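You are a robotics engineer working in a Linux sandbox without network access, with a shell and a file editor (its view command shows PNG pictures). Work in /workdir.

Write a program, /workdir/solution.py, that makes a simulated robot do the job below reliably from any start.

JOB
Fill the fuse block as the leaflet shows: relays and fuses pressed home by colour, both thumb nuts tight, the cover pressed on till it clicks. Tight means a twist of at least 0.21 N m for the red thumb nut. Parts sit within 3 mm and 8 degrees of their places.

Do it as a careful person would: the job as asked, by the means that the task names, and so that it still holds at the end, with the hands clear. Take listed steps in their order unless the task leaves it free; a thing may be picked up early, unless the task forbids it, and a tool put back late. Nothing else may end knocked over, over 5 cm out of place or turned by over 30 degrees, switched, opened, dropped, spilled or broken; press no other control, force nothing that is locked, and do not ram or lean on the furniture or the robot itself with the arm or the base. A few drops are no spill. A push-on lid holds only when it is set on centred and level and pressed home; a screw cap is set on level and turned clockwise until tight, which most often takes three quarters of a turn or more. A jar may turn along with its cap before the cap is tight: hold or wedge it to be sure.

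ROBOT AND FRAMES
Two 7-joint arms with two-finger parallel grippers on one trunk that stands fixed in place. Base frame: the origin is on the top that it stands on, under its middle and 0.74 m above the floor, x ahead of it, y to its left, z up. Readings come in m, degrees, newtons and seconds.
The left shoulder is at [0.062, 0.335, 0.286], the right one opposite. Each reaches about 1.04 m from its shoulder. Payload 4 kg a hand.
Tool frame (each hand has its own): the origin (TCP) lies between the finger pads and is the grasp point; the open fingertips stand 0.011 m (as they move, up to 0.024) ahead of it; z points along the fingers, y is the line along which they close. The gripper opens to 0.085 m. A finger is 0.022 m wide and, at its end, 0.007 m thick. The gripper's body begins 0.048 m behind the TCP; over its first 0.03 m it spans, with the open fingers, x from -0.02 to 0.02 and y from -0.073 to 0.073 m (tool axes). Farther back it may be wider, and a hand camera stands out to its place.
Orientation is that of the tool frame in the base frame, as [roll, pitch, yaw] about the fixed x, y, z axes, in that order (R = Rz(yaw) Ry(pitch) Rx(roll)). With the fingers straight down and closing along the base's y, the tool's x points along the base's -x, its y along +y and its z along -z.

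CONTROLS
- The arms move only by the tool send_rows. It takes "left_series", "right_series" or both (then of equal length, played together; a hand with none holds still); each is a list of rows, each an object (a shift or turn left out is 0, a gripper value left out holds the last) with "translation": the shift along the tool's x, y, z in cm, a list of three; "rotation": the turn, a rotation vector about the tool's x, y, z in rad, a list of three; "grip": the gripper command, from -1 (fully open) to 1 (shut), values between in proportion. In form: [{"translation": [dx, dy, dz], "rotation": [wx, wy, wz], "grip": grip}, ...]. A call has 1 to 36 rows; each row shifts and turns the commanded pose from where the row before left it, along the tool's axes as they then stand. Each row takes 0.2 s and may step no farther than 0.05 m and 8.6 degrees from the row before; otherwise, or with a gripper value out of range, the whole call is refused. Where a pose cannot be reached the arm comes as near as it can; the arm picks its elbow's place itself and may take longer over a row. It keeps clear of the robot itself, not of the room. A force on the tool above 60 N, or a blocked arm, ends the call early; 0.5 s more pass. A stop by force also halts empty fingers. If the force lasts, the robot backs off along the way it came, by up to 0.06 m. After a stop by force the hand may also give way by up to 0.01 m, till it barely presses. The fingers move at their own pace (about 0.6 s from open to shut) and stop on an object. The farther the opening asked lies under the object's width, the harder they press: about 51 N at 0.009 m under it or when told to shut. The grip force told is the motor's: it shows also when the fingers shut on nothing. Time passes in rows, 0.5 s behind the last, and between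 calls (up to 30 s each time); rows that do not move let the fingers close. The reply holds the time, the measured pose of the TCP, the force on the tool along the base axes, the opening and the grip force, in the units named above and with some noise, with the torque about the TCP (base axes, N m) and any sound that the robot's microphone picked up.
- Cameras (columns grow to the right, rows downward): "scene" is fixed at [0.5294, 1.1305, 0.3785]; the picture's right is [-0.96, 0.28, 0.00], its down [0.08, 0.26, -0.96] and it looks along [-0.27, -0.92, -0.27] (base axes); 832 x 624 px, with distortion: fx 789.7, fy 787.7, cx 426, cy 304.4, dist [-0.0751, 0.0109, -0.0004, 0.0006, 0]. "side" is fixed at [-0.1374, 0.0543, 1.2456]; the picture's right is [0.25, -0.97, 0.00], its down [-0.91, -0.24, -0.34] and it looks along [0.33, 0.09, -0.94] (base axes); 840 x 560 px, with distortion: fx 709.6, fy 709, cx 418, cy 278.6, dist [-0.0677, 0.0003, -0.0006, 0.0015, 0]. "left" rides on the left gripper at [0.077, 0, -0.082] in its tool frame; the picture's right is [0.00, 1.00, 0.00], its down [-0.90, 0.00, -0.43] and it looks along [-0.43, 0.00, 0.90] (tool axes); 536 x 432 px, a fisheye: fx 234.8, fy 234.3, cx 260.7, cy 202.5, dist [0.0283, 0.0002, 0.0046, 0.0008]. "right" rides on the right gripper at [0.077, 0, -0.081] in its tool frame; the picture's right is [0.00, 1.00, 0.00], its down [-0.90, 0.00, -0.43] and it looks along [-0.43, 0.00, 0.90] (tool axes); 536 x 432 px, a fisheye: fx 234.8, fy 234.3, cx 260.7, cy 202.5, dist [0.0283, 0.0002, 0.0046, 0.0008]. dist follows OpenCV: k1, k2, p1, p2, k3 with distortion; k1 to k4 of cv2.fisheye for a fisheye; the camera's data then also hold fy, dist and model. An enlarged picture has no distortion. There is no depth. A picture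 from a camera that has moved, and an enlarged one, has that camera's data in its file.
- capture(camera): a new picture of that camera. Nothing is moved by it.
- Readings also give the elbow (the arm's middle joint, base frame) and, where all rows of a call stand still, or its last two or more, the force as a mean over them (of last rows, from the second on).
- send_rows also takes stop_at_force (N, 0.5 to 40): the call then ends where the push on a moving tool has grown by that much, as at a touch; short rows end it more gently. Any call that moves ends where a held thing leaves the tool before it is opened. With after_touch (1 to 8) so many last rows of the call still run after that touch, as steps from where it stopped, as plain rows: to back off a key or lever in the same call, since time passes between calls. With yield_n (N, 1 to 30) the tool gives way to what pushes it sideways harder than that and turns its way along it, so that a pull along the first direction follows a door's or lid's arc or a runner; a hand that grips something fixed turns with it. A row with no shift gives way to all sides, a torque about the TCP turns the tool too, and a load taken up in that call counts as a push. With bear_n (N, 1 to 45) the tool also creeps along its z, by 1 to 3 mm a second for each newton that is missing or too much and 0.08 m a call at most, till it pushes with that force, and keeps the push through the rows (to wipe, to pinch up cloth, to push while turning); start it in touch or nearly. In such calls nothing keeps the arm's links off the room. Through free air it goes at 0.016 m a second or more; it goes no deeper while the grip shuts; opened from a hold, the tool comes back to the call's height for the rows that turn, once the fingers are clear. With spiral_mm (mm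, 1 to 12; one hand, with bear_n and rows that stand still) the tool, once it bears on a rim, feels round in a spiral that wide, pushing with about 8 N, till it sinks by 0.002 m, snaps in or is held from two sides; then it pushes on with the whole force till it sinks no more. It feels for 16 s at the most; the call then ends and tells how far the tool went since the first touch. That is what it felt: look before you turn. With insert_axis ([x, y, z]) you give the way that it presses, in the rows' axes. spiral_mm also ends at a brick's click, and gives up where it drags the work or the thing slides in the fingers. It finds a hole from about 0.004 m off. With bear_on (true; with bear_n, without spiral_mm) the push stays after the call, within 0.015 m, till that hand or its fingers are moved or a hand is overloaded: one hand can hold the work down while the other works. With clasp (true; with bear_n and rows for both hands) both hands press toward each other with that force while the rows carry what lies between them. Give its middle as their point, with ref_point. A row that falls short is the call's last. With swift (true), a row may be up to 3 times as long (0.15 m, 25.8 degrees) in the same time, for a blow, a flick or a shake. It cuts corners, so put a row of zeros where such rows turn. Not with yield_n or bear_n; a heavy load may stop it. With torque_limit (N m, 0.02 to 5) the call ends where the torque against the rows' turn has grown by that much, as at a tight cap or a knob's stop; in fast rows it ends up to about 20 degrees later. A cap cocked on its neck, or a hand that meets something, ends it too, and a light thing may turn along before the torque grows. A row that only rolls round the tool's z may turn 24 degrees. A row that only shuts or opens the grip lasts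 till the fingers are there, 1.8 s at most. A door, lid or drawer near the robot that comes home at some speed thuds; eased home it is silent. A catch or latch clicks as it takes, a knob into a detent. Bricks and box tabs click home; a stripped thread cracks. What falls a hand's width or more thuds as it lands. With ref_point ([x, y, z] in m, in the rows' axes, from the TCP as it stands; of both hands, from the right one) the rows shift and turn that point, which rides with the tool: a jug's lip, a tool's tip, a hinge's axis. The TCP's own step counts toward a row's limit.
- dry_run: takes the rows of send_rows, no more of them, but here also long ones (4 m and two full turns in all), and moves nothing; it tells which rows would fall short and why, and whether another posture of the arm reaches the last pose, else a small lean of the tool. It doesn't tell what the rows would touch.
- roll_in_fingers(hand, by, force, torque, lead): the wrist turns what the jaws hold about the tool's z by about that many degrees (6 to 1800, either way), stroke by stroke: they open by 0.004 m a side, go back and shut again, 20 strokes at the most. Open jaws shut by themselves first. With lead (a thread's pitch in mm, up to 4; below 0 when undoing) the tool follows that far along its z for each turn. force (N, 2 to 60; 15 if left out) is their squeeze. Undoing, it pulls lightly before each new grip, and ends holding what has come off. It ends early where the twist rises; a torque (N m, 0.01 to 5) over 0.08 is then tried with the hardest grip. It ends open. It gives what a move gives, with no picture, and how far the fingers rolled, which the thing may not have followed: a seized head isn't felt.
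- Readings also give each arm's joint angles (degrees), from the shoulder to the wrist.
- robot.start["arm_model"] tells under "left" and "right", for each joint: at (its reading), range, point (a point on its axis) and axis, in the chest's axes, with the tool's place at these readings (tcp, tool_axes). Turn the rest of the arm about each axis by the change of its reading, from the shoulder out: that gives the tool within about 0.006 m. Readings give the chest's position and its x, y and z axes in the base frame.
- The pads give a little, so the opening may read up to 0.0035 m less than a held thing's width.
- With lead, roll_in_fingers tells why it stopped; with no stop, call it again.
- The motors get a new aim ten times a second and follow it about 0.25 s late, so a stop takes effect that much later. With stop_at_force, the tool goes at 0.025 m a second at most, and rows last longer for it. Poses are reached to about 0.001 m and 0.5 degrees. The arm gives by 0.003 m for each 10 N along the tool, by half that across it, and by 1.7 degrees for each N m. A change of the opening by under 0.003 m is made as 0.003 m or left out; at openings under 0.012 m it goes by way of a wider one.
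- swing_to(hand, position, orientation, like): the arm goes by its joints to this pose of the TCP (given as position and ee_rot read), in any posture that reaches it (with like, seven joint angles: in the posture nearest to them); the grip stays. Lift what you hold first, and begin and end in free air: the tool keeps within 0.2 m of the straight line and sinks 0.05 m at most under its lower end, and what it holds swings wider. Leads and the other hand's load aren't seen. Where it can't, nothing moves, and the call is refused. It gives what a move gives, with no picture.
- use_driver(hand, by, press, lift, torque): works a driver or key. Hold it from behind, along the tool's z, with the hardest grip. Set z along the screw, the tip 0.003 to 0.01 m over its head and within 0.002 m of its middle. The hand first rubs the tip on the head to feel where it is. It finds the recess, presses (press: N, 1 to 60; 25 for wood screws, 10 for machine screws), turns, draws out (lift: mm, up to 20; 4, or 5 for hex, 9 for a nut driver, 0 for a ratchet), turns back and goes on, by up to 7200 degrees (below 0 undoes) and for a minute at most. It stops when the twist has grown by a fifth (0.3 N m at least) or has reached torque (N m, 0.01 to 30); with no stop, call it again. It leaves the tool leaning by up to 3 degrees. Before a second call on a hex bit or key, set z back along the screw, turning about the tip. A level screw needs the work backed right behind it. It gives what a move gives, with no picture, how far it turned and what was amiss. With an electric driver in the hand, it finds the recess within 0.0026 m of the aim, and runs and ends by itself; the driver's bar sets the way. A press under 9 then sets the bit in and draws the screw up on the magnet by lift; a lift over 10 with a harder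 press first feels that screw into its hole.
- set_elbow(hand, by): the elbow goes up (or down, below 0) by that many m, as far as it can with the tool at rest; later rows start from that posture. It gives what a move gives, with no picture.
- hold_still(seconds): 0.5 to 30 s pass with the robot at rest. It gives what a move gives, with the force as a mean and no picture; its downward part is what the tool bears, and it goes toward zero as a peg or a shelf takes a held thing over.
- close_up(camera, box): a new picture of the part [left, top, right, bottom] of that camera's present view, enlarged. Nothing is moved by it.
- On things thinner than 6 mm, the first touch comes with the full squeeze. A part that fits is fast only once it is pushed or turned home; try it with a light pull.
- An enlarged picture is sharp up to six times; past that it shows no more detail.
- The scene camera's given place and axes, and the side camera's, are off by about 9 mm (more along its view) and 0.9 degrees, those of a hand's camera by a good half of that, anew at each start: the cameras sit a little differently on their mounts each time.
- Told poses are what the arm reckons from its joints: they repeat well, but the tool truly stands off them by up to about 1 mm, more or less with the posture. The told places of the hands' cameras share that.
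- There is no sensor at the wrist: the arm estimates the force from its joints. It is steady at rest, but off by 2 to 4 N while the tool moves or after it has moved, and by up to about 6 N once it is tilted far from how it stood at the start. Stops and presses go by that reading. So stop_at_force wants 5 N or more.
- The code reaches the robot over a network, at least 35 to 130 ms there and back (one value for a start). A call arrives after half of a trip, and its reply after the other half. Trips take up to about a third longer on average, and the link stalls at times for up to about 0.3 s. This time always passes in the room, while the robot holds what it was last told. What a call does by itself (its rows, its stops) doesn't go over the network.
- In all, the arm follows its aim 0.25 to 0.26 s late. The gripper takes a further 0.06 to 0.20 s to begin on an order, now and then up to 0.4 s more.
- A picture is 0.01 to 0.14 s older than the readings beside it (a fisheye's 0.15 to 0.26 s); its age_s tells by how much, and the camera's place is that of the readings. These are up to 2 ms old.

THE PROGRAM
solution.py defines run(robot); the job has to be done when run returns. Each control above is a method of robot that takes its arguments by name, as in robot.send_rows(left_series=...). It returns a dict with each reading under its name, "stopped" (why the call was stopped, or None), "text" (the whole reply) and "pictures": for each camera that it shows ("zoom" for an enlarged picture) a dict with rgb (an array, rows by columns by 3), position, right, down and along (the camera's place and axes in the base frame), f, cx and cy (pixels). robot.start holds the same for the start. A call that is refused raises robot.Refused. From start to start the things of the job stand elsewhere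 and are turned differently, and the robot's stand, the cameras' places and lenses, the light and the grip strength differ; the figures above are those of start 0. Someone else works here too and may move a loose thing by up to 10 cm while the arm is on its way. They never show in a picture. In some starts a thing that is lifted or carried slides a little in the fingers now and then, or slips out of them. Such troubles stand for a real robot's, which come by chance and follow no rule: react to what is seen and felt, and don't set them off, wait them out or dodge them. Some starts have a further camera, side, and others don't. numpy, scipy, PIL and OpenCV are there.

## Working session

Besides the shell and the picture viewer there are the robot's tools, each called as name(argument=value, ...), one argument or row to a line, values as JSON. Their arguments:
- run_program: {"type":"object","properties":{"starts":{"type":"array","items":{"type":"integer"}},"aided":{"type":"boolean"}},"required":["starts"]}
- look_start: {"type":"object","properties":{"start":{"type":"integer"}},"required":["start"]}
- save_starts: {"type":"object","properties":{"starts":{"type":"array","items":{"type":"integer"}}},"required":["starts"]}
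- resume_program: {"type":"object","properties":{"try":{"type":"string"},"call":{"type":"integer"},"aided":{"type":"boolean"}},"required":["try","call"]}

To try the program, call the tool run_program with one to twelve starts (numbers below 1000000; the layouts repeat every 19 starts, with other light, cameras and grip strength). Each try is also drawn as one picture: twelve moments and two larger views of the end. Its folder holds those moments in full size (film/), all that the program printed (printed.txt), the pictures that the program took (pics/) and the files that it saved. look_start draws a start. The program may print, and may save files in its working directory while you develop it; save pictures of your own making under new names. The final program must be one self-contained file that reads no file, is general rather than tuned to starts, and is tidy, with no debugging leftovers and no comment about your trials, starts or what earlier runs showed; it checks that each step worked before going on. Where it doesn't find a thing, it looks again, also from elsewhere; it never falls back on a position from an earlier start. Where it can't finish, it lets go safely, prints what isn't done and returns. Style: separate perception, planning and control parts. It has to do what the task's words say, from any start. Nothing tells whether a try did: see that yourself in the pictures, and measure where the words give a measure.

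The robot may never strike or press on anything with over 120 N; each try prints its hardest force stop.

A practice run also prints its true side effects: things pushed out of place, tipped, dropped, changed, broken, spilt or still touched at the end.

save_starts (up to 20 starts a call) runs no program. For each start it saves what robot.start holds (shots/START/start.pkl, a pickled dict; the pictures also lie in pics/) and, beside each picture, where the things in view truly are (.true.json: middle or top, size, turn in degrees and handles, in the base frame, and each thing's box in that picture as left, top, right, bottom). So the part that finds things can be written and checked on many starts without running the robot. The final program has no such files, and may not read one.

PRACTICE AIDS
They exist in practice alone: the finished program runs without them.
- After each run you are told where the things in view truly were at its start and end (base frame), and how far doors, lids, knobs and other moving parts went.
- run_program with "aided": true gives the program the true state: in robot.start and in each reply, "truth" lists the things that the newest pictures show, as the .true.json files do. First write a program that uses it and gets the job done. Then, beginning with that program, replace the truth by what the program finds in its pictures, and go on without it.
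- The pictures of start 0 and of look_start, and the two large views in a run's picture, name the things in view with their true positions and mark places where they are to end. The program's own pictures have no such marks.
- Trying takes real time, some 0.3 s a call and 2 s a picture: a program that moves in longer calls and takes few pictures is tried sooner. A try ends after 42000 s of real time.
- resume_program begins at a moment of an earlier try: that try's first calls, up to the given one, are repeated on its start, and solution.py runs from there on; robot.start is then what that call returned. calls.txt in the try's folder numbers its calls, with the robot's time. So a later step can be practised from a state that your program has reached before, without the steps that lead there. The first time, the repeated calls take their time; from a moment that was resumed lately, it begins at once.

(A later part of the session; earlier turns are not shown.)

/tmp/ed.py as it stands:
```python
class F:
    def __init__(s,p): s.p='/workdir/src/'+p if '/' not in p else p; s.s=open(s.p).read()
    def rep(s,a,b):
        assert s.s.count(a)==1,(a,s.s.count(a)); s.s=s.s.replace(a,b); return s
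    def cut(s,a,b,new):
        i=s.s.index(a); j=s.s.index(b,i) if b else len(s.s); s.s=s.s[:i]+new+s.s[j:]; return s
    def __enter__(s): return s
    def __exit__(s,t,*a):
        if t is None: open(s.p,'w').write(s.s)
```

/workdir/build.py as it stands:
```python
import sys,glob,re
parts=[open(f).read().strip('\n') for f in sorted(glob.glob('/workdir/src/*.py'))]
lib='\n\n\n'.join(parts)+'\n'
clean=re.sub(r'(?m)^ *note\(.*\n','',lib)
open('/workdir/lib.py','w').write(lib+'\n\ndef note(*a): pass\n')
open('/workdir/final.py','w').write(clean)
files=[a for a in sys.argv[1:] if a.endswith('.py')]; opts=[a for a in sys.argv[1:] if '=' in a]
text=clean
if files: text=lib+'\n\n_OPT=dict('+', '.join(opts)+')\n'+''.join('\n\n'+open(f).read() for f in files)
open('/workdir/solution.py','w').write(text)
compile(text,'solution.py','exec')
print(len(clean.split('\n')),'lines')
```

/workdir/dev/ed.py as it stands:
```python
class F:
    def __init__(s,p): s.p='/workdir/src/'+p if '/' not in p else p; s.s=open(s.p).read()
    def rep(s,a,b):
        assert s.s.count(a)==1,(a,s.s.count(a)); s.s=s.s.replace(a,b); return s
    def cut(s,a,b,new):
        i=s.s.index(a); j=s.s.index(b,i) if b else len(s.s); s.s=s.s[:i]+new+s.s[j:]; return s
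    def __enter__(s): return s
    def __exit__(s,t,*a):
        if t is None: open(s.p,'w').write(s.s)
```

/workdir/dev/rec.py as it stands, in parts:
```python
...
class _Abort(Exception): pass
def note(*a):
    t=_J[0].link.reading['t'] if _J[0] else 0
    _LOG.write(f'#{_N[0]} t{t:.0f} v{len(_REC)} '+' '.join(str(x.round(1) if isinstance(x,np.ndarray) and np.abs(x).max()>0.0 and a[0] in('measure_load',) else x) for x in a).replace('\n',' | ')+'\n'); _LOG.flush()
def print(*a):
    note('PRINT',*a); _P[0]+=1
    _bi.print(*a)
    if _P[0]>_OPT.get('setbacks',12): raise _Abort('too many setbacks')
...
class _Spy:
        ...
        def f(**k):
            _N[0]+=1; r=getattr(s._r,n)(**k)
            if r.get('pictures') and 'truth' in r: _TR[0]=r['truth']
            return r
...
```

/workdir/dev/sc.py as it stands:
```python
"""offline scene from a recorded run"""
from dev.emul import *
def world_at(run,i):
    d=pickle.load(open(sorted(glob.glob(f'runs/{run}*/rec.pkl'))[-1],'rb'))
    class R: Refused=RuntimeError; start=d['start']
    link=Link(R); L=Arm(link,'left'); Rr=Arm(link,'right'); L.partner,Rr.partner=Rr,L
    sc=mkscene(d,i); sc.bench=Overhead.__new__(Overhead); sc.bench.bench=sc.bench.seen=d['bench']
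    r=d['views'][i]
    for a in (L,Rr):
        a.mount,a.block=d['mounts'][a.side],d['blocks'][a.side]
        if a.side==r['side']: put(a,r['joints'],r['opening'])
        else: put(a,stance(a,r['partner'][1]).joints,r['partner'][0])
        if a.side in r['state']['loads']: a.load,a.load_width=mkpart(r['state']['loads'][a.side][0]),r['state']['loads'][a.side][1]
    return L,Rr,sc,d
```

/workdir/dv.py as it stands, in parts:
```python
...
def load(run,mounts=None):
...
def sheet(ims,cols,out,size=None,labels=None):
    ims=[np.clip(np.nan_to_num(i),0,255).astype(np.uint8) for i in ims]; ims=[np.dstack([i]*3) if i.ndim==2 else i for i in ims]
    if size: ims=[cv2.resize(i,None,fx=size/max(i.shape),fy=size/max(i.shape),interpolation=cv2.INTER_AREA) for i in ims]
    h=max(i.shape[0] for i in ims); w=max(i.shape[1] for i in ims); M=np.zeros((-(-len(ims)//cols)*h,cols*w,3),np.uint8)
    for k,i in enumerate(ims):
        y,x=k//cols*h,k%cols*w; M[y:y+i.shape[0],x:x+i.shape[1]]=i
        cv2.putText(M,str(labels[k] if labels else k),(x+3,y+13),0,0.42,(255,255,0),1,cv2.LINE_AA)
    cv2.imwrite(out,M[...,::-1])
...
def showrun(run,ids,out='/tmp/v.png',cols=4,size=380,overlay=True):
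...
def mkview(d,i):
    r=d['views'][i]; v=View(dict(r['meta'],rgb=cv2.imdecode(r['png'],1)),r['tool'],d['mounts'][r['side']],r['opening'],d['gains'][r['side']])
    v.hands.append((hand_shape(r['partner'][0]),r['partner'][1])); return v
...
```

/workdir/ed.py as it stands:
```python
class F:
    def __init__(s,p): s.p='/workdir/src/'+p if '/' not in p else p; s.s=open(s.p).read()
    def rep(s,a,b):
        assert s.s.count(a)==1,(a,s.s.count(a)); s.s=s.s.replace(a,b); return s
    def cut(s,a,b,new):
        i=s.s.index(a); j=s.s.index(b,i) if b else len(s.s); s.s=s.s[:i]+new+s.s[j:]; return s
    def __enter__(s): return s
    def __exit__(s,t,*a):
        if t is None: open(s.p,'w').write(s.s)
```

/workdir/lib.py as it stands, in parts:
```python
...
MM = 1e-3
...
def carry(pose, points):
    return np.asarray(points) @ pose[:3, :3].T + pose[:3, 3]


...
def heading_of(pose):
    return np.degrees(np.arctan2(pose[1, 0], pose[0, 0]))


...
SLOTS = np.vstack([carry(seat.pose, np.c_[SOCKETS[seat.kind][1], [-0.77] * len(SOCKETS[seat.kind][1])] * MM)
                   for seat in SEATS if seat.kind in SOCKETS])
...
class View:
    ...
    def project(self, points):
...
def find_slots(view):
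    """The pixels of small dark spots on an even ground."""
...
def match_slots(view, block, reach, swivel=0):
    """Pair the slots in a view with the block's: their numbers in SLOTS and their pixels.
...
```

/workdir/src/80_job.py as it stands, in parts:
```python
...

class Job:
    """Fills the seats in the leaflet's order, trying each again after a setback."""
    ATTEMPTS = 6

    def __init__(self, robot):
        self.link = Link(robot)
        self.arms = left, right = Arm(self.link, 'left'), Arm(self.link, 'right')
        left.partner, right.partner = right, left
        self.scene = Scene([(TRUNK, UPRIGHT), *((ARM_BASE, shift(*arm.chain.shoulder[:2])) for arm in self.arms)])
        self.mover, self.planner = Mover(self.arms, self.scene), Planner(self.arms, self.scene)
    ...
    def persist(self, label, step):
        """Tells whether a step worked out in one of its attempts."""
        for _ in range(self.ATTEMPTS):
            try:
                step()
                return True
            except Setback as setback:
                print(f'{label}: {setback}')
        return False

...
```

```bash
cd /workdir && ./py - <<'E'
from ed import F
with F('80_job.py') as f:
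    f.rep("""            except Setback as setback:
                print(f'{label}: {setback}')
""", """            except (Setback, *POOR_DATA) as setback:
                note('TRACE', _tb.format_exc() if not isinstance(setback, Setback) else '')
                print(f'{label}: {setback}')
""")
    f.rep("""class Job:
""", """POOR_DATA = (ArithmeticError, LookupError, ValueError, cv2.error)   # what a picture that shows too little may lead to


class Job:
""")
E
sed -i "s/^def note(\*a):/def note(*a):\n    if a==('TRACE',''): return/" dev/rec.py
python build.py dev/rec.py setbacks=14 tmax=3500 && cp -r src bak/src_031
```

```text
2560 lines
```

run_program(
  starts=[96,97,98,99,100,101],
  aided=true,
)

```text
start 96: the program ran to its end; ended at 1680 s after 774 calls; force stops 0; side effects: none; picture: runs/031_start96/film.png
truly, at the start (base frame, m): main fuse middle [0.352, -0.202, 0.028], turned -89.0 degrees; black plug-in relay middle [0.4, -0.118, 0.025], turned -89.0 degrees; grey plug-in relay middle [0.398, -0.022, 0.025], turned -89.0 degrees; green plug-in relay middle [0.401, -0.165, 0.025], turned -89.0 degrees; black plug-in relay middle [0.402, -0.213, 0.025], turned -89.0 degrees; grey plug-in relay middle [0.399, -0.07, 0.025], turned -89.0 degrees; orange maxi fuse middle [0.342, -0.103, 0.023], turned -89.0 degrees; blue maxi fuse middle [0.34, -0.019, 0.023], turned -89.0 degrees; green maxi fuse middle [0.343, -0.144, 0.023], turned -89.0 degrees; red maxi fuse middle [0.341, -0.061, 0.023], turned -89.0 degrees; red blade fuse middle [0.112, -0.057, 0.002], turned -159.0 degrees; blue blade fuse middle [0.189, 0.123, 0.002], turned 91.0 degrees; beige blade fuse middle [0.083, -0.129, 0.002], turned 154.0 degrees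; yellow blade fuse middle [0.138, 0.133, 0.002], turned -146.0 degrees; blue blade fuse middle [0.286, -0.131, 0.021], turned -89.0 degrees; green blade fuse middle [0.354, 0.097, 0.002], turned -8.0 degrees
truly, at the end (base frame, m): main fuse middle [0.277, 0.158, 0.045], turned -90.0 degrees; black plug-in relay middle [0.359, 0.336, 0.055], turned -90.0 degrees; grey plug-in relay middle [0.359, 0.288, 0.056], turned -90.0 degrees; green plug-in relay middle [0.359, 0.24, 0.055], turned -91.0 degrees; black plug-in relay middle [0.359, 0.192, 0.056], turned -90.0 degrees; grey plug-in relay middle [0.359, 0.144, 0.056], turned -90.0 degrees; orange maxi fuse middle [0.3, 0.343, 0.054], turned 90.0 degrees; blue maxi fuse middle [0.3, 0.304, 0.054], turned -90.0 degrees; green maxi fuse middle [0.3, 0.265, 0.055], turned -90.0 degrees; red maxi fuse middle [0.3, 0.226, 0.054], turned -90.0 degrees; red blade fuse middle [0.263, 0.349, 0.046], turned 90.0 degrees; blue blade fuse middle [0.263, 0.245, 0.046], turned 90.0 degrees; beige blade fuse middle [0.263, 0.297, 0.046], turned 90.0 degrees; yellow blade fuse middle [0.263, 0.271, 0.047], turned 90.0 degrees; blue blade fuse middle [0.263, 0.323, 0.046], turned -90.0 degrees; green blade fuse middle [0.263, 0.219, 0.046], turned 90.0 degrees
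red thumb nut (outer stud): the red thumb nut is no longer where it was
green maxi fuse (30 A): the right arm was stopped: stopped (right hand): the held thing left the tool; the commanded pose is now the measured one
The fuse block is filled and covered.

start 97: the program ran to its end; ended at 1491 s after 685 calls; force stops 0; side effects: none; picture: runs/031_start97/film.png
truly, at the start (base frame, m): main fuse middle [0.385, -0.223, 0.028], turned -85.0 degrees; black plug-in relay middle [0.428, -0.135, 0.025], turned -85.0 degrees; grey plug-in relay middle [0.419, -0.04, 0.025], turned -85.0 degrees; green plug-in relay middle [0.432, -0.183, 0.025], turned -85.0 degrees; black plug-in relay middle [0.436, -0.231, 0.025], turned -85.0 degrees; grey plug-in relay middle [0.424, -0.087, 0.025], turned -85.0 degrees; orange maxi fuse middle [0.369, -0.124, 0.023], turned -85.0 degrees; blue maxi fuse middle [0.361, -0.041, 0.023], turned -85.0 degrees; green maxi fuse middle [0.372, -0.166, 0.023], turned -85.0 degrees; red maxi fuse middle [0.365, -0.082, 0.023], turned -85.0 degrees; red blade fuse middle [0.09, -0.051, 0.002], turned -125.0 degrees; blue blade fuse middle [0.367, 0.041, 0.002], turned -41.0 degrees; beige blade fuse middle [0.318, -0.186, 0.021], turned -85.0 degrees; yellow blade fuse middle [0.277, 0.037, 0.002], turned -15.0 degrees; blue blade fuse middle [0.121, -0.101, 0.002], turned 174.0 degrees; green blade fuse middle [0.128, 0.075, 0.002], turned -57.0 degrees
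truly, at the end (base frame, m): main fuse middle [0.277, 0.109, 0.045], turned -90.0 degrees; black plug-in relay middle [0.359, 0.286, 0.055], turned -90.0 degrees; grey plug-in relay middle [0.359, 0.094, 0.056], turned -90.0 degrees; green plug-in relay middle [0.359, 0.19, 0.056], turned -90.0 degrees; black plug-in relay middle [0.359, 0.142, 0.055], turned -90.0 degrees; grey plug-in relay middle [0.359, 0.238, 0.056], turned -90.0 degrees; orange maxi fuse middle [0.3, 0.293, 0.054], turned -90.0 degrees; blue maxi fuse middle [0.3, 0.254, 0.054], turned -90.0 degrees; green maxi fuse middle [0.3, 0.215, 0.054], turned -90.0 degrees; red maxi fuse middle [0.3, 0.176, 0.054], turned -90.0 degrees; red blade fuse middle [0.263, 0.299, 0.047], turned 90.0 degrees; blue blade fuse middle [0.263, 0.195, 0.047], turned 90.0 degrees; beige blade fuse middle [0.263, 0.247, 0.046], turned -90.0 degrees; yellow blade fuse middle [0.263, 0.221, 0.047], turned 90.0 degrees; blue blade fuse middle [0.263, 0.273, 0.046], turned 90.0 degrees; green blade fuse middle [0.263, 0.169, 0.047], turned 90.0 degrees
The fuse block is filled and covered.

start 98: the program ran to its end; ended at 1649 s after 729 calls; force stops 0; side effects: none; picture: runs/031_start98/film.png
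truly, at the start (base frame, m): main fuse middle [0.333, -0.156, 0.028], turned -90.0 degrees; black plug-in relay middle [0.383, -0.072, 0.025], turned -90.0 degrees; grey plug-in relay middle [0.417, 0.085, 0.014], turned 153.0 degrees; green plug-in relay middle [0.383, -0.12, 0.025], turned -90.0 degrees; black plug-in relay middle [0.383, -0.168, 0.025], turned -90.0 degrees; grey plug-in relay middle [0.383, -0.024, 0.025], turned -90.0 degrees; orange maxi fuse middle [0.325, -0.056, 0.023], turned -90.0 degrees; blue maxi fuse middle [0.325, 0.028, 0.023], turned -90.0 degrees; green maxi fuse middle [0.325, -0.098, 0.023], turned -90.0 degrees; red maxi fuse middle [0.325, -0.014, 0.023], turned -90.0 degrees; red blade fuse middle [0.269, -0.055, 0.021], turned -90.0 degrees; blue blade fuse middle [0.137, 0.128, 0.002], turned -174.0 degrees; beige blade fuse middle [0.09, -0.099, 0.002], turned 114.0 degrees; yellow blade fuse middle [0.131, 0.036, 0.002], turned 21.0 degrees; blue blade fuse middle [0.196, -0.114, 0.002], turned 176.0 degrees; green blade fuse middle [0.174, -0.018, 0.002], turned -175.0 degrees
truly, at the end (base frame, m): main fuse middle [0.277, 0.159, 0.045], turned -90.0 degrees; black plug-in relay middle [0.359, 0.336, 0.056], turned -90.0 degrees; grey plug-in relay middle [0.359, 0.144, 0.055], turned -90.0 degrees; green plug-in relay middle [0.359, 0.24, 0.055], turned -90.0 degrees; black plug-in relay middle [0.359, 0.192, 0.056], turned -90.0 degrees; grey plug-in relay middle [0.359, 0.288, 0.055], turned -90.0 degrees; orange maxi fuse middle [0.3, 0.343, 0.054], turned 90.0 degrees; blue maxi fuse middle [0.3, 0.304, 0.054], turned -90.0 degrees; green maxi fuse middle [0.3, 0.265, 0.054], turned -90.0 degrees; red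 maxi fuse middle [0.3, 0.226, 0.054], turned -90.0 degrees; red blade fuse middle [0.263, 0.349, 0.047], turned -90.0 degrees; blue blade fuse middle [0.263, 0.245, 0.047], turned 90.0 degrees; beige blade fuse middle [0.263, 0.297, 0.046], turned 90.0 degrees; yellow blade fuse middle [0.263, 0.271, 0.046], turned 90.0 degrees; blue blade fuse middle [0.263, 0.323, 0.046], turned 90.0 degrees; green blade fuse middle [0.263, 0.219, 0.047], turned 90.0 degrees
The fuse block is filled and covered.

start 99: the program ran to its end; ended at 599 s after 297 calls; force stops 0; side effects: none; picture: runs/031_start99/film.png
truly, at the start (base frame, m): main fuse middle [0.333, -0.156, 0.028], turned -90.0 degrees; black plug-in relay middle [0.383, -0.072, 0.025], turned -90.0 degrees; grey plug-in relay middle [0.441, 0.036, 0.014], turned 104.0 degrees; green plug-in relay middle [0.509, -0.129, 0.014], turned -121.0 degrees; black plug-in relay middle [0.36, -0.227, 0.014], turned 163.0 degrees; grey plug-in relay middle [0.383, -0.024, 0.025], turned -90.0 degrees; orange maxi fuse middle [0.325, -0.056, 0.023], turned -90.0 degrees; blue maxi fuse middle [0.325, 0.028, 0.023], turned -90.0 degrees; green maxi fuse middle [0.325, -0.098, 0.023], turned -90.0 degrees; red maxi fuse middle [0.325, -0.014, 0.023], turned -90.0 degrees; red blade fuse middle [0.178, -0.039, 0.002], turned 165.0 degrees; blue blade fuse middle [0.269, 0.032, 0.021], turned -90.0 degrees; beige blade fuse middle [0.269, -0.113, 0.021], turned -90.0 degrees; yellow blade fuse middle [0.269, 0.003, 0.021], turned -90.0 degrees; blue blade fuse middle [0.095, -0.083, 0.002], turned -42.0 degrees; green blade fuse middle [0.269, -0.026, 0.021], turned -90.0 degrees
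truly, at the end (base frame, m): main fuse middle [0.333, -0.156, 0.028], turned -90.0 degrees; black plug-in relay middle [0.383, -0.072, 0.025], turned -90.0 degrees; grey plug-in relay middle [0.441, 0.036, 0.014], turned 104.0 degrees; green plug-in relay middle [0.509, -0.129, 0.014], turned -121.0 degrees; black plug-in relay middle [0.36, -0.227, 0.014], turned 163.0 degrees; grey plug-in relay middle [0.383, -0.024, 0.025], turned -90.0 degrees; orange maxi fuse middle [0.325, -0.056, 0.023], turned -90.0 degrees; blue maxi fuse middle [0.325, 0.028, 0.023], turned -90.0 degrees; green maxi fuse middle [0.325, -0.098, 0.023], turned -90.0 degrees; red maxi fuse middle [0.325, -0.014, 0.023], turned -90.0 degrees; red blade fuse middle [0.178, -0.039, 0.002], turned 165.0 degrees; blue blade fuse middle [0.269, 0.032, 0.021], turned -90.0 degrees; beige blade fuse middle [0.269, -0.113, 0.021], turned -90.0 degrees; yellow blade fuse middle [0.269, 0.003, 0.021], turned -90.0 degrees; blue blade fuse middle [0.095, -0.083, 0.002], turned -42.0 degrees; green blade fuse middle [0.269, -0.026, 0.021], turned -90.0 degrees
survey: the fuse block is not to be seen
survey: the fuse block is not to be seen
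survey: the fuse block is not to be seen
survey: the fuse block is not to be seen
survey: the fuse block is not to be seen
survey: the fuse block is not to be seen
Not done: teal main fuse (125 A), red thumb nut (inner stud), red thumb nut (outer stud), black relay (MAIN), grey relay (FUEL), green relay (FAN), black relay (START), grey relay (SPARK), orange maxi fuse (40 A), blue maxi fuse (60 A), green maxi fuse (30 A), red maxi fuse (50 A), red blade fuse (10 A), blue blade fuse (15 A), beige blade fuse (5 A), yellow blade fuse (20 A), blue blade fuse (15 A), green blade fuse (30 A), black cover (top)

start 100: the program ran to its end; ended at 1772 s after 825 calls; force stops 0; side effects: fb blade6 is still touched; picture: runs/031_start100/film.png
truly, at the start (base frame, m): main fuse middle [0.333, -0.156, 0.028], turned -90.0 degrees; black plug-in relay middle [0.383, -0.072, 0.025], turned -90.0 degrees; grey plug-in relay middle [0.448, 0.075, 0.014], turned 85.0 degrees; green plug-in relay middle [0.383, -0.12, 0.025], turned -90.0 degrees; black plug-in relay middle [0.425, -0.263, 0.014], turned -25.0 degrees; grey plug-in relay middle [0.383, -0.024, 0.025], turned -90.0 degrees; orange maxi fuse middle [0.325, -0.056, 0.023], turned -90.0 degrees; blue maxi fuse middle [0.325, 0.028, 0.023], turned -90.0 degrees; green maxi fuse middle [0.325, -0.098, 0.023], turned -90.0 degrees; red maxi fuse middle [0.325, -0.014, 0.023], turned -90.0 degrees; red blade fuse middle [0.269, -0.055, 0.021], turned -90.0 degrees; blue blade fuse middle [0.158, 0.082, 0.002], turned -34.0 degrees; beige blade fuse middle [0.161, -0.079, 0.002], turned -142.0 degrees; yellow blade fuse middle [0.298, -0.028, 0.021], turned -78.0 degrees; blue blade fuse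 middle [0.269, -0.084, 0.021], turned -90.0 degrees; green blade fuse middle [0.269, -0.026, 0.021], turned -90.0 degrees
truly, at the end (base frame, m): main fuse middle [0.277, 0.159, 0.045], turned -90.0 degrees; black plug-in relay middle [0.359, 0.336, 0.055], turned -90.0 degrees; grey plug-in relay middle [0.359, 0.144, 0.056], turned -89.0 degrees; green plug-in relay middle [0.359, 0.24, 0.055], turned -90.0 degrees; black plug-in relay middle [0.359, 0.192, 0.055], turned -90.0 degrees; grey plug-in relay middle [0.359, 0.288, 0.056], turned -90.0 degrees; orange maxi fuse middle [0.3, 0.343, 0.054], turned -90.0 degrees; blue maxi fuse middle [0.3, 0.304, 0.054], turned -90.0 degrees; green maxi fuse middle [0.3, 0.265, 0.054], turned -90.0 degrees; red maxi fuse middle [0.3, 0.226, 0.054], turned -90.0 degrees; red blade fuse middle [0.263, 0.349, 0.046], turned -90.0 degrees; blue blade fuse middle [0.201, 0.077, 0.002], turned 35.0 degrees; beige blade fuse middle [0.263, 0.297, 0.046], turned 90.0 degrees; yellow blade fuse middle [0.263, 0.271, 0.047], turned -90.0 degrees; blue blade fuse middle [0.263, 0.323, 0.046], turned -90.0 degrees; green blade fuse middle [0.305, 0.048, 0.063], turned -2.0 degrees
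yellow blade fuse (20 A): the right hand did not get through: it fell short
yellow blade fuse (20 A): the right hand did not get through: it fell short
yellow blade fuse (20 A): the right arm was stopped: stopped (right hand): the held thing left the tool; the commanded pose is now the measured one
yellow blade fuse (20 A): the right arm cannot seat the yellow blade fuse as it is held
blue blade fuse (15 A): the fingers find no room at the part
blue blade fuse (15 A): the fingers find no room at the part
blue blade fuse (15 A): the fingers find no room at the part
blue blade fuse (15 A): the fingers find no room at the part
blue blade fuse (15 A): the fingers find no room at the part
blue blade fuse (15 A): the fingers find no room at the part
green blade fuse (30 A): the green blade fuse is no longer where it was
green blade fuse (30 A): the green blade fuse is no longer where it was
green blade fuse (30 A): the green blade fuse is no longer where it was
green blade fuse (30 A): the green blade fuse is no longer where it was
green blade fuse (30 A): the right hand did not get through: it fell short
ABORT too many setbacks

start 101: the program ran to its end; ended at 1688 s after 781 calls; force stops 0; side effects: none; picture: runs/031_start101/film.png
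truly, at the start (base frame, m): main fuse middle [0.283, -0.206, 0.028], turned -90.0 degrees; black plug-in relay middle [0.333, -0.122, 0.025], turned -90.0 degrees; grey plug-in relay middle [0.396, -0.036, 0.014], turned -55.0 degrees; green plug-in relay middle [0.333, -0.17, 0.025], turned -90.0 degrees; black plug-in relay middle [0.39, -0.269, 0.014], turned 165.0 degrees; grey plug-in relay middle [0.333, -0.074, 0.025], turned -90.0 degrees; orange maxi fuse middle [0.275, -0.106, 0.023], turned -90.0 degrees; blue maxi fuse middle [0.305, 0.037, 0.004], turned -27.0 degrees; green maxi fuse middle [0.275, -0.148, 0.023], turned -90.0 degrees; red maxi fuse middle [0.275, -0.064, 0.023], turned -90.0 degrees; red blade fuse middle [0.087, 0.003, 0.002], turned -30.0 degrees; blue blade fuse middle [0.124, 0.055, 0.002], turned 124.0 degrees; beige blade fuse middle [-0.001, -0.087, 0.002], turned 8.0 degrees; yellow blade fuse middle [0.125, 0.155, 0.002], turned -56.0 degrees; blue blade fuse middle [0.153, -0.042, 0.002], turned -162.0 degrees; green blade fuse middle [0.219, -0.076, 0.021], turned -90.0 degrees
truly, at the end (base frame, m): main fuse middle [0.227, 0.109, 0.045], turned -90.0 degrees; black plug-in relay middle [0.309, 0.287, 0.056], turned -90.0 degrees; grey plug-in relay middle [0.31, 0.094, 0.056], turned -90.0 degrees; green plug-in relay middle [0.309, 0.19, 0.055], turned -90.0 degrees; black plug-in relay middle [0.309, 0.142, 0.055], turned -89.0 degrees; grey plug-in relay middle [0.309, 0.238, 0.055], turned -89.0 degrees; orange maxi fuse middle [0.25, 0.293, 0.054], turned -90.0 degrees; blue maxi fuse middle [0.25, 0.254, 0.054], turned 90.0 degrees; green maxi fuse middle [0.25, 0.215, 0.054], turned -90.0 degrees; red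 maxi fuse middle [0.25, 0.176, 0.054], turned -90.0 degrees; red blade fuse middle [0.213, 0.299, 0.046], turned -90.0 degrees; blue blade fuse middle [0.213, 0.195, 0.046], turned 90.0 degrees; beige blade fuse middle [0.213, 0.247, 0.046], turned 90.0 degrees; yellow blade fuse middle [0.213, 0.221, 0.047], turned 90.0 degrees; blue blade fuse middle [0.213, 0.273, 0.047], turned 90.0 degrees; green blade fuse middle [0.213, 0.169, 0.046], turned -90.0 degrees
The fuse block is filled and covered.
```

```bash
cd /workdir; ./lg 031_start99 200 | head -20; cat src/34_overview.py src/36_slots.py
```

```text
#30 t59 v10 calibrate False  
#39 t78 v13 calibrate False  
#48 t97 v16 calibrate False  
#48 t97 v16 PRINT survey: the fuse block is not to be seen
#81 t157 v27 calibrate False  
#90 t178 v30 calibrate False  
#99 t197 v33 calibrate False  
#99 t197 v33 PRINT survey: the fuse block is not to be seen
#129 t256 v43 calibrate False  
#138 t276 v46 calibrate False  
#147 t294 v49 calibrate False  
#147 t294 v49 PRINT survey: the fuse block is not to be seen
#177 t349 v59 calibrate False  
#186 t368 v62 calibrate False  
#195 t390 v65 calibrate False  
#195 t390 v65 PRINT survey: the fuse block is not to be seen
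#228 t448 v76 calibrate False  
#237 t468 v79 calibrate False  
#246 t488 v82 calibrate False  
#246 t488 v82 PRINT survey: the fuse block is not to be seen
# ======================================================================================
# Perception: the large things, from an overview of the bench
# ======================================================================================

def greenness(rgb):
    return (rgb[..., 1] - rgb[..., 0]) / (rgb[..., 1] + rgb[..., 0] + 20.0)


def white_balance(views):
    """The gains that make the large white things in a camera's wide views a pale cream."""
    pixels = np.vstack([view.rgb[:view.size[1] // 2].reshape(-1, 3) for view in views])
    pixels = pixels[pixels.max(1) < 252]
    white = np.median(pixels[pixels.min(1) >= np.percentile(pixels.min(1), 95)], 0)
    gains = np.array([1.0, 0.985, 0.94]) / white
    return gains / gains.mean()


class Overhead:
    """Wide views laid flat onto one level, as a map: rows along x, columns along y."""
    STEP = 2.5 * MM
    CORNER = np.array([-0.15, -1.1])

    def __init__(self, views, height, known=()):
        grid = np.stack(np.mgrid[:400, :880], -1) * self.STEP + self.CORNER
        points = np.dstack([grid, np.full(grid.shape[:2], height)])
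        self.rgb, best = np.zeros((*grid.shape[:2], 3), np.float32), np.full(grid.shape[:2], 0.6)
        for view in views:
            pixels, steepness = view.project(points), unit(view.eye - points)[..., 2]
            across, down = np.moveaxis((pixels - view.centre) / view.focal, -1, 0)
            past_fingers = (down < 0.13) | ((np.abs(across) < 0.27) & (down < 0.45))
            clear = view.holds(pixels) & past_fingers & (np.hypot(across, down) < 1.0) & (steepness > 0.6)
            colours = pick_pixels(view.colours, pixels)
            bench = clear & (greenness(colours) > 0.04)
            take = clear & (steepness > best)
            if bench.sum() > 1000:
                self.rgb[take], best[take] = colours[take] * 110 / np.median(colours[bench]), steepness[take]
        self.seen = best > 0.6
        self.hue, self.saturation, self.value = np.moveaxis(cv2.cvtColor(self.rgb, cv2.COLOR_RGB2HSV), -1, 0)
        self.green = greenness(self.rgb) > 0.04
        spots = cv2.findNonZero(cv2.erode(np.uint8(self.green & (self.value > 70)), np.ones((9, 9))))
        self.bench = cv2.fillConvexPoly(np.zeros(best.shape, np.uint8), cv2.convexHull(spots), 1) > 0
        self.dark = np.clip((125 - self.value) / 50, 0, 1) * (self.bench & ~self.green)
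        self.white = np.clip((self.rgb.min(2) - 120) / 20, 0, 1) * (self.bench & ~self.green)
        self.open = self.bench & (self.clearances(known) > 25 * MM)

    def place(self, cells):
        return np.asarray(cells) * self.STEP + self.CORNER

    def cells(self, points):
        return (np.asarray(points)[..., :2] - self.CORNER) / self.STEP

    def near(self, point, reach=0.05):
        """Whether some of the bench lies within reach of a point."""
        low, high = np.maximum(self.cells([point - reach, point + reach]), 0).astype(int)
        return self.bench[low[0]:high[0], low[1]:high[1]].any()

    def clearances(self, bodies, bench_edge=False):
        """For each cell, how far it is from the nearest body as seen from above, or else from the bench's edge."""
        covered = np.uint8(~self.bench & bench_edge)
        for shape, pose in bodies:
            outline = cv2.convexHull(np.int32(self.cells(carry(pose, shape.corners))[:, ::-1]))
            cv2.fillConvexPoly(covered, outline, 1)
        return cv2.distanceTransform(1 - covered, cv2.DIST_L2, 3) * self.STEP

    def matches(self, image, layers, count=3, headings=range(0, 360, 3)):
        """The level poses on the open bench at which a pattern fits the image best, with their scores.

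        The pattern is painted in layers; each is a weight for the image's mean over it and
        a list of rectangles (width, depth, x, y in mm).
        """
        reach = max(np.hypot(w / 2 + abs(x), d / 2 + abs(y)) for _, layer in layers for w, d, x, y in layer)
        half = int(reach * MM / self.STEP)
        offsets = np.stack(np.mgrid[-half:half + 1, -half:half + 1], -1) * self.STEP / MM
        best, turned = np.zeros(image.shape), np.zeros(image.shape)
        for heading in headings:
            local, painted = offsets @ turn('z', heading)[:2, :2], np.full(offsets.shape[:2], -1)
            for number, (_, layer) in enumerate(layers):
                for width, depth, x, y in layer:
                    painted[(np.abs(local[..., 0] - x) <= width / 2) & (np.abs(local[..., 1] - y) <= depth / 2)] = number
            pattern = sum(weight * (painted == number) / np.sum(painted == number)
                          for number, (weight, _) in enumerate(layers))
            score = cv2.filter2D(np.float32(image), -1, np.float32(pattern)) * self.open
            turned[score > best], best = heading, np.maximum(best, score)
        found = []
        for _ in range(count):
            row, column = np.unravel_index(best.argmax(), best.shape)
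            found.append((shift(*self.place((row, column))) @ turn('z', turned[row, column]), best[row, column]))
            cv2.circle(best, (int(column), int(row)), 16, 0, -1)
        return found


def spot_block(views):
    """Roughly where the block may be, the likeliest pose first."""
    overhead = Overhead(views, 40 * MM)
    sockets = [(*SOCKETS[seat.kind][0], *seat.pose[:2, 3] / MM) for seat in SEATS if seat.kind in SOCKETS]
    return overhead.matches(overhead.dark, [(-0.4, [(295, 180, 0, -45)]), (1, [(262, 148, 0, -45)]), (-0.3, sockets)])


def spot_tray(views, known):
    overhead = Overhead(views, TRAY_TOP, known)
    pockets = [(22, 22, x, 58) for x in range(-96, 97, 48)]
    return overhead.matches(overhead.white, [(-0.8, [(280, 192, 0, 0)]), (1, [(255, 167, 0, 0)]), (-0.2, pockets)])


def spot_cover(views, known):
    """Candidates for the smoked cover: a dark handle on a dull patch of bench."""
    overhead = Overhead(views, 70 * MM, known)
    dull = np.clip(1 - greenness(overhead.rgb) / np.median(greenness(overhead.rgb)[overhead.green]), 0, 1)
    shade = (np.log(110 / np.clip(overhead.value, 30, 110)) + 0.5 * dull) * (overhead.seen & overhead.open)
    layers = [(0.5, [(250, 135, 0, 0)]), (-1, [(100, 45, 0, 0)]), (1, [(70, 13, 0, 0)])]
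    return overhead.matches(shade, layers, 5, range(0, 180, 3))


def spot_leaflet(views, known):
    overhead = Overhead(views, 0.0, known)
    layers = [(-1, [(470, 35, 0, -2.5)]), (1, [(430, 15, 0, 7.5)])]
    return overhead.matches(overhead.white, layers, 3, range(-150, -30, 2))


def spot_wall(overhead):
    """The wall is taken to rise where the bench is last seen."""
    far_edge = [np.flatnonzero(column).max() for column in overhead.bench.T if column.any()]
    return shift(overhead.place((np.percentile(far_edge, 75), 0))[0])


def spot_clutter(views, known):
    """Bodies for the large, brightly coloured things that have no part in the job."""
    overhead = Overhead(views, 60 * MM, known)
    coloured = np.uint8((overhead.saturation > 0.6) & (overhead.value > 70) & ~overhead.green)
    bodies = []
    for outline in cv2.findContours(coloured, cv2.RETR_EXTERNAL, cv2.CHAIN_APPROX_SIMPLE)[0]:
        centre, size, angle = cv2.minAreaRect(np.ascontiguousarray(outline[:, 0, ::-1]))
        width, depth = np.array(size) * overhead.STEP / MM
        if cv2.contourArea(outline) * overhead.STEP ** 2 > (36 * MM) ** 2 and min(width, depth) > 50:
            shape = Shape([box(width + 10, depth + 10, 0, min(max(width, depth), 140))], 10)
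            bodies.append((shape, shift(*overhead.place(centre)) @ turn('z', angle)))
    return bodies
# ======================================================================================
# Perception: the block's slots, which tell where it is and how each camera sits
# ======================================================================================

SLOT_LEVEL = 46 * MM


def find_slots(view):
    """The pixels of small dark spots on an even ground."""
    per_mm = view.scale(view.on_level(view.size / 2, SLOT_LEVEL)) * MM
    grey = cv2.GaussianBlur(view.rgb.mean(2, dtype=np.float32), (0, 0), 0.7)
    wide, narrow = round_kernel(2.1 * per_mm), round_kernel(1.0 * per_mm)
    span = len(wide)
    darkness = 1 - grey / np.maximum(cv2.morphologyEx(grey, cv2.MORPH_CLOSE, wide), 1)
    count, labels, boxes, _ = cv2.connectedComponentsWithStats(np.uint8(darkness > 0.3))
    found = []
    for label in range(1, count):
        left, top, width, height, area = boxes[label]
        if not 3 < area / per_mm ** 2 < 45 or not view.holds(np.array([[left, top], [left + width, top + height]]), span).all():
            continue
        window = np.s_[top - span:top + height + span, left - span:left + width + span]
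        spot = np.uint8(labels[window] == label)
        ground = grey[window][cv2.dilate(spot, wide) > cv2.dilate(spot, narrow)]
        if len(ground) and np.percentile(ground, 10) > 0.7 * np.median(ground) > 35:
            moments = cv2.moments(spot * (darkness[window] - 0.25))
            found.append([moments['m10'] / moments['m00'] + left - span, moments['m01'] / moments['m00'] + top - span])
    return np.reshape(found, (-1, 2))


def match_slots(view, block, reach, swivel=0):
    """Pair the slots in a view with the block's: their numbers in SLOTS and their pixels.

    The block may be off by that reach and by that many degrees.
    """
    pixels = find_slots(view)
    best = np.zeros(0, int), np.zeros((0, 2))
    if not len(pixels):
        return best
    seen = carry(invert(block), np.array([view.on_level(pixels, height) for height in SLOTS[:, 2]]))[..., :2]
    centre = SLOTS.mean(0)
    for angle, zoom in itertools.product(np.arange(-swivel, swivel + 1), (1, 0.975, 1.025)[:3 if swivel else 1]):
        offsets = seen - (zoom * carry(turn('z', angle), SLOTS - centre) + centre)[:, None, :2]
        slots, spots = np.nonzero(np.linalg.norm(offsets, axis=2) < reach)
        if len(slots):
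            offsets = offsets[slots, spots]
            group = max(cKDTree(offsets).query_ball_point(offsets, 2 * MM), key=len)
            if len(group) > len(best[0]):
                best = slots[group], pixels[spots[group]]
    return best


def calibrate(cameras, block):
    """For each camera its mount and the block's pose, from its views with their matched slots.

    The arms may put the block in slightly different places, but they agree on its heading.
    """
    spread = np.r_[[6 * MM] * 3, np.radians([0.7] * 3), [30 * MM] * 2]

    def poses(guess):
        return [(NOMINAL_MOUNT @ twist(motion[:6]), block @ shift(*motion[6:]) @ turn('z', 10 * guess[0]))
                for motion in guess[1:].reshape(-1, 8) * spread]

    def misfits(guess):
        errors = [guess]
        for (mount, pose), sightings in zip(poses(guess), cameras):
            for view, slots, pixels in sightings:
                view.camera, points = view.tool @ mount, carry(pose, SLOTS[slots])
                errors.append((view.project(points) - pixels).ravel() / view.scale(points.mean(0)) / (0.4 * MM))
        return np.concatenate(errors)

    guess = least_squares(misfits, np.zeros(1 + 8 * len(cameras)), loss='soft_l1').x
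    return poses(guess) if np.median(np.abs(misfits(guess))) < 1.2 else None


def local_block(view, block, near):
    """The block's pose as the slots near a point give it in this view, or None."""
    slots, pixels = match_slots(view, block, 3 * MM)
    if len(slots) < 2:
        return None
    points = carry(block, SLOTS[slots])
    offsets = np.array([view.on_level(pixel, point[2]) for pixel, point in zip(pixels, points)]) - points
    weights = 1 / (np.linalg.norm(points - near, axis=1) + 20 * MM) ** 2
    return frame(np.average(offsets, 0, weights)) @ block
```

```bash
cd /workdir && ./py - <<'E'
from dv import *
d=showrun('031_start99',range(0,12),cols=4,size=380,overlay=False)
print([(i,r['tag'],r['side'][0]) for i,r in enumerate(d['views'])][:30])
E
```

```text
[(0, 'wide', 'r'), (1, 'wide', 'r'), (2, 'wide', 'r'), (3, 'wide', 'l'), (4, 'wide', 'l'), (5, 'wide', 'l'), (6, 'calibrate', 'l'), (7, 'calibrate', 'l'), (8, 'calibrate', 'l'), (9, 'calibrate', 'l'), (10, 'calibrate', 'l'), (11, 'calibrate', 'l'), (12, 'calibrate', 'l'), (13, 'calibrate', 'l'), (14, 'calibrate', 'l'), (15, 'calibrate', 'l'), (16, 'wide', 'r'), (17, 'wide', 'r'), (18, 'wide', 'r'), (19, 'wide', 'l'), (20, 'wide', 'l'), (21, 'wide', 'l'), (22, 'calibrate', 'l'), (23, 'calibrate', 'l'), (24, 'calibrate', 'l'), (25, 'calibrate', 'l'), (26, 'calibrate', 'l'), (27, 'calibrate', 'l'), (28, 'calibrate', 'l'), (29, 'calibrate', 'l')]
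```

View /tmp/v.png

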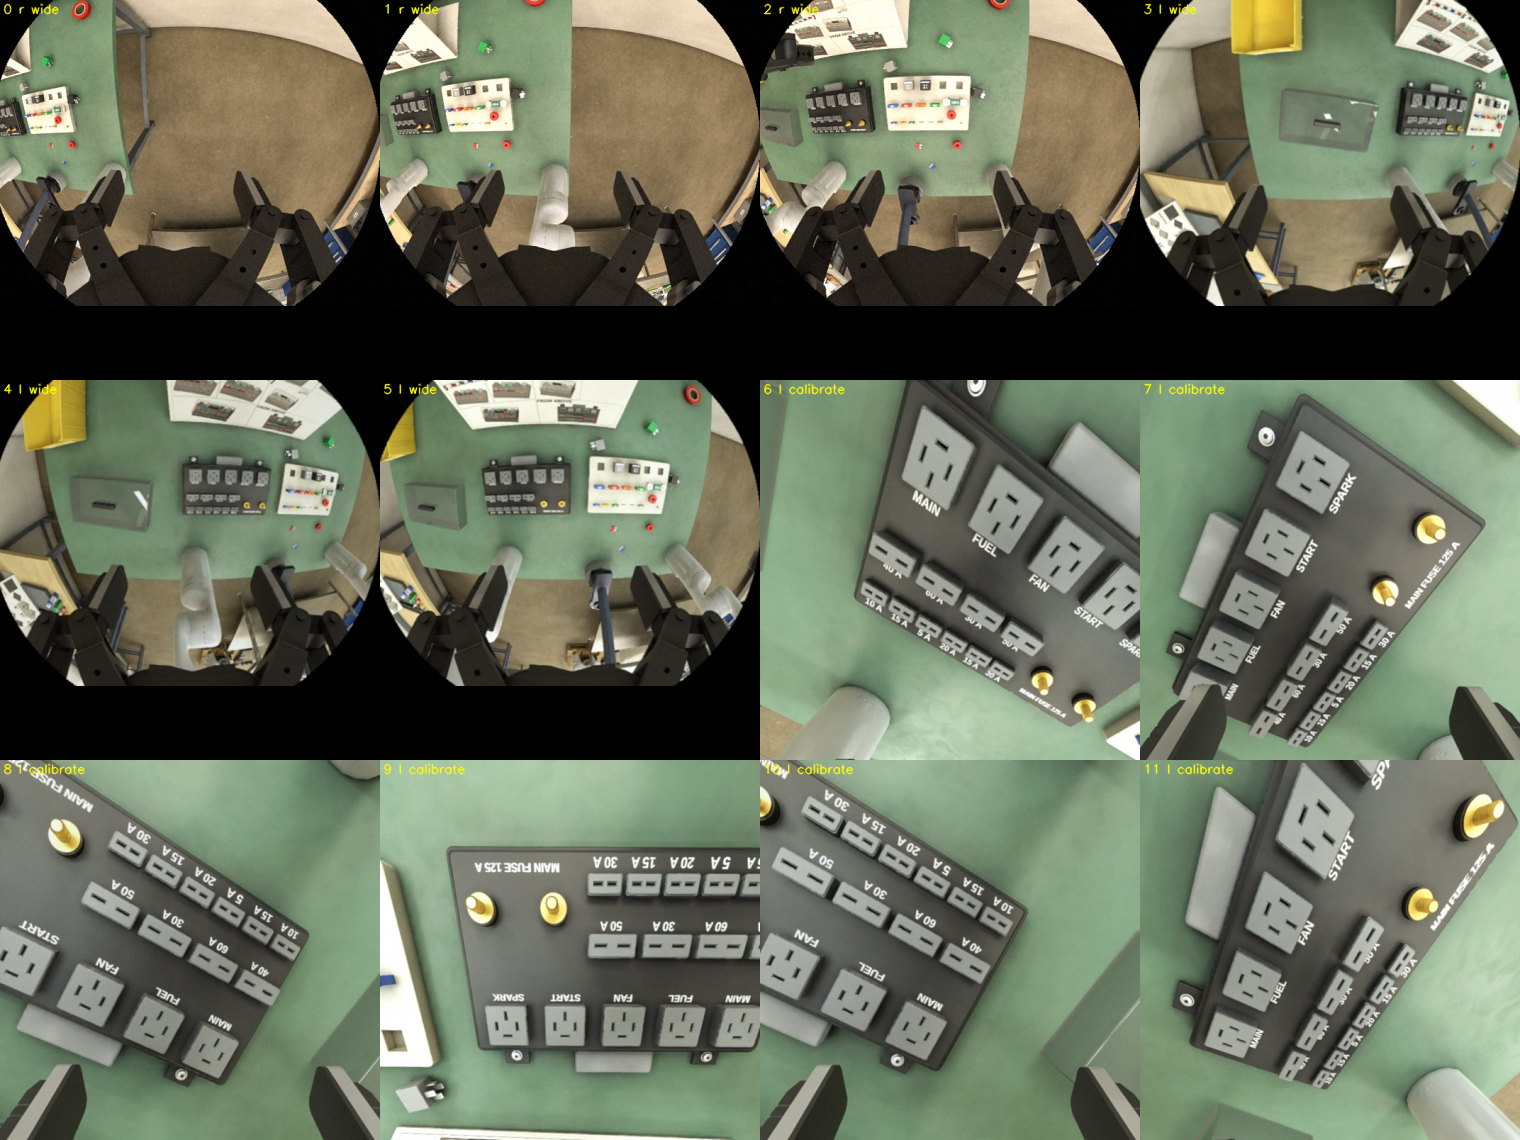

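```bash
cd /workdir && python build.py >/dev/null; ./py - <<'E'
from dv import *
d=pickle.load(open('runs/031_start99/rec.pkl','rb'))
ims=[]
for i in list(range(6,10))+list(range(22,27)):
    v=mkview(d,i); B=d['views'][i]['state']['block']
    px=find_slots(v); s,p=match_slots(v,B,30*MM,7); s2,_=match_slots(v,B,60*MM,12)
    print(i,B[:2,3]/MM,heading_of(B),len(px),len(s),len(s2))
    if i<10:
        im=v.rgb.copy()
        for u in px: cv2.circle(im,tuple(u.astype(int)),4,(255,0,0),1)
        for u in v.project(carry(B,SLOTS)): cv2.circle(im,tuple(u.astype(int)),2,(0,0,255),-1)
        ims.append(im)
sheet(ims,2,'/tmp/v.png')
E
```

```text
6 [355. 235.] -90.00000000000001 49 13 13
7 [355. 235.] -90.00000000000001 45 8 10
8 [355. 235.] -90.00000000000001 43 10 10
9 [355. 235.] -90.00000000000001 58 11 11
22 [352.5 237.5] -87.0 54 15 15
23 [352.5 237.5] -87.0 47 11 11
24 [352.5 237.5] -87.0 54 13 13
25 [352.5 237.5] -87.0 47 10 10
26 [352.5 237.5] -87.0 51 9 9
```

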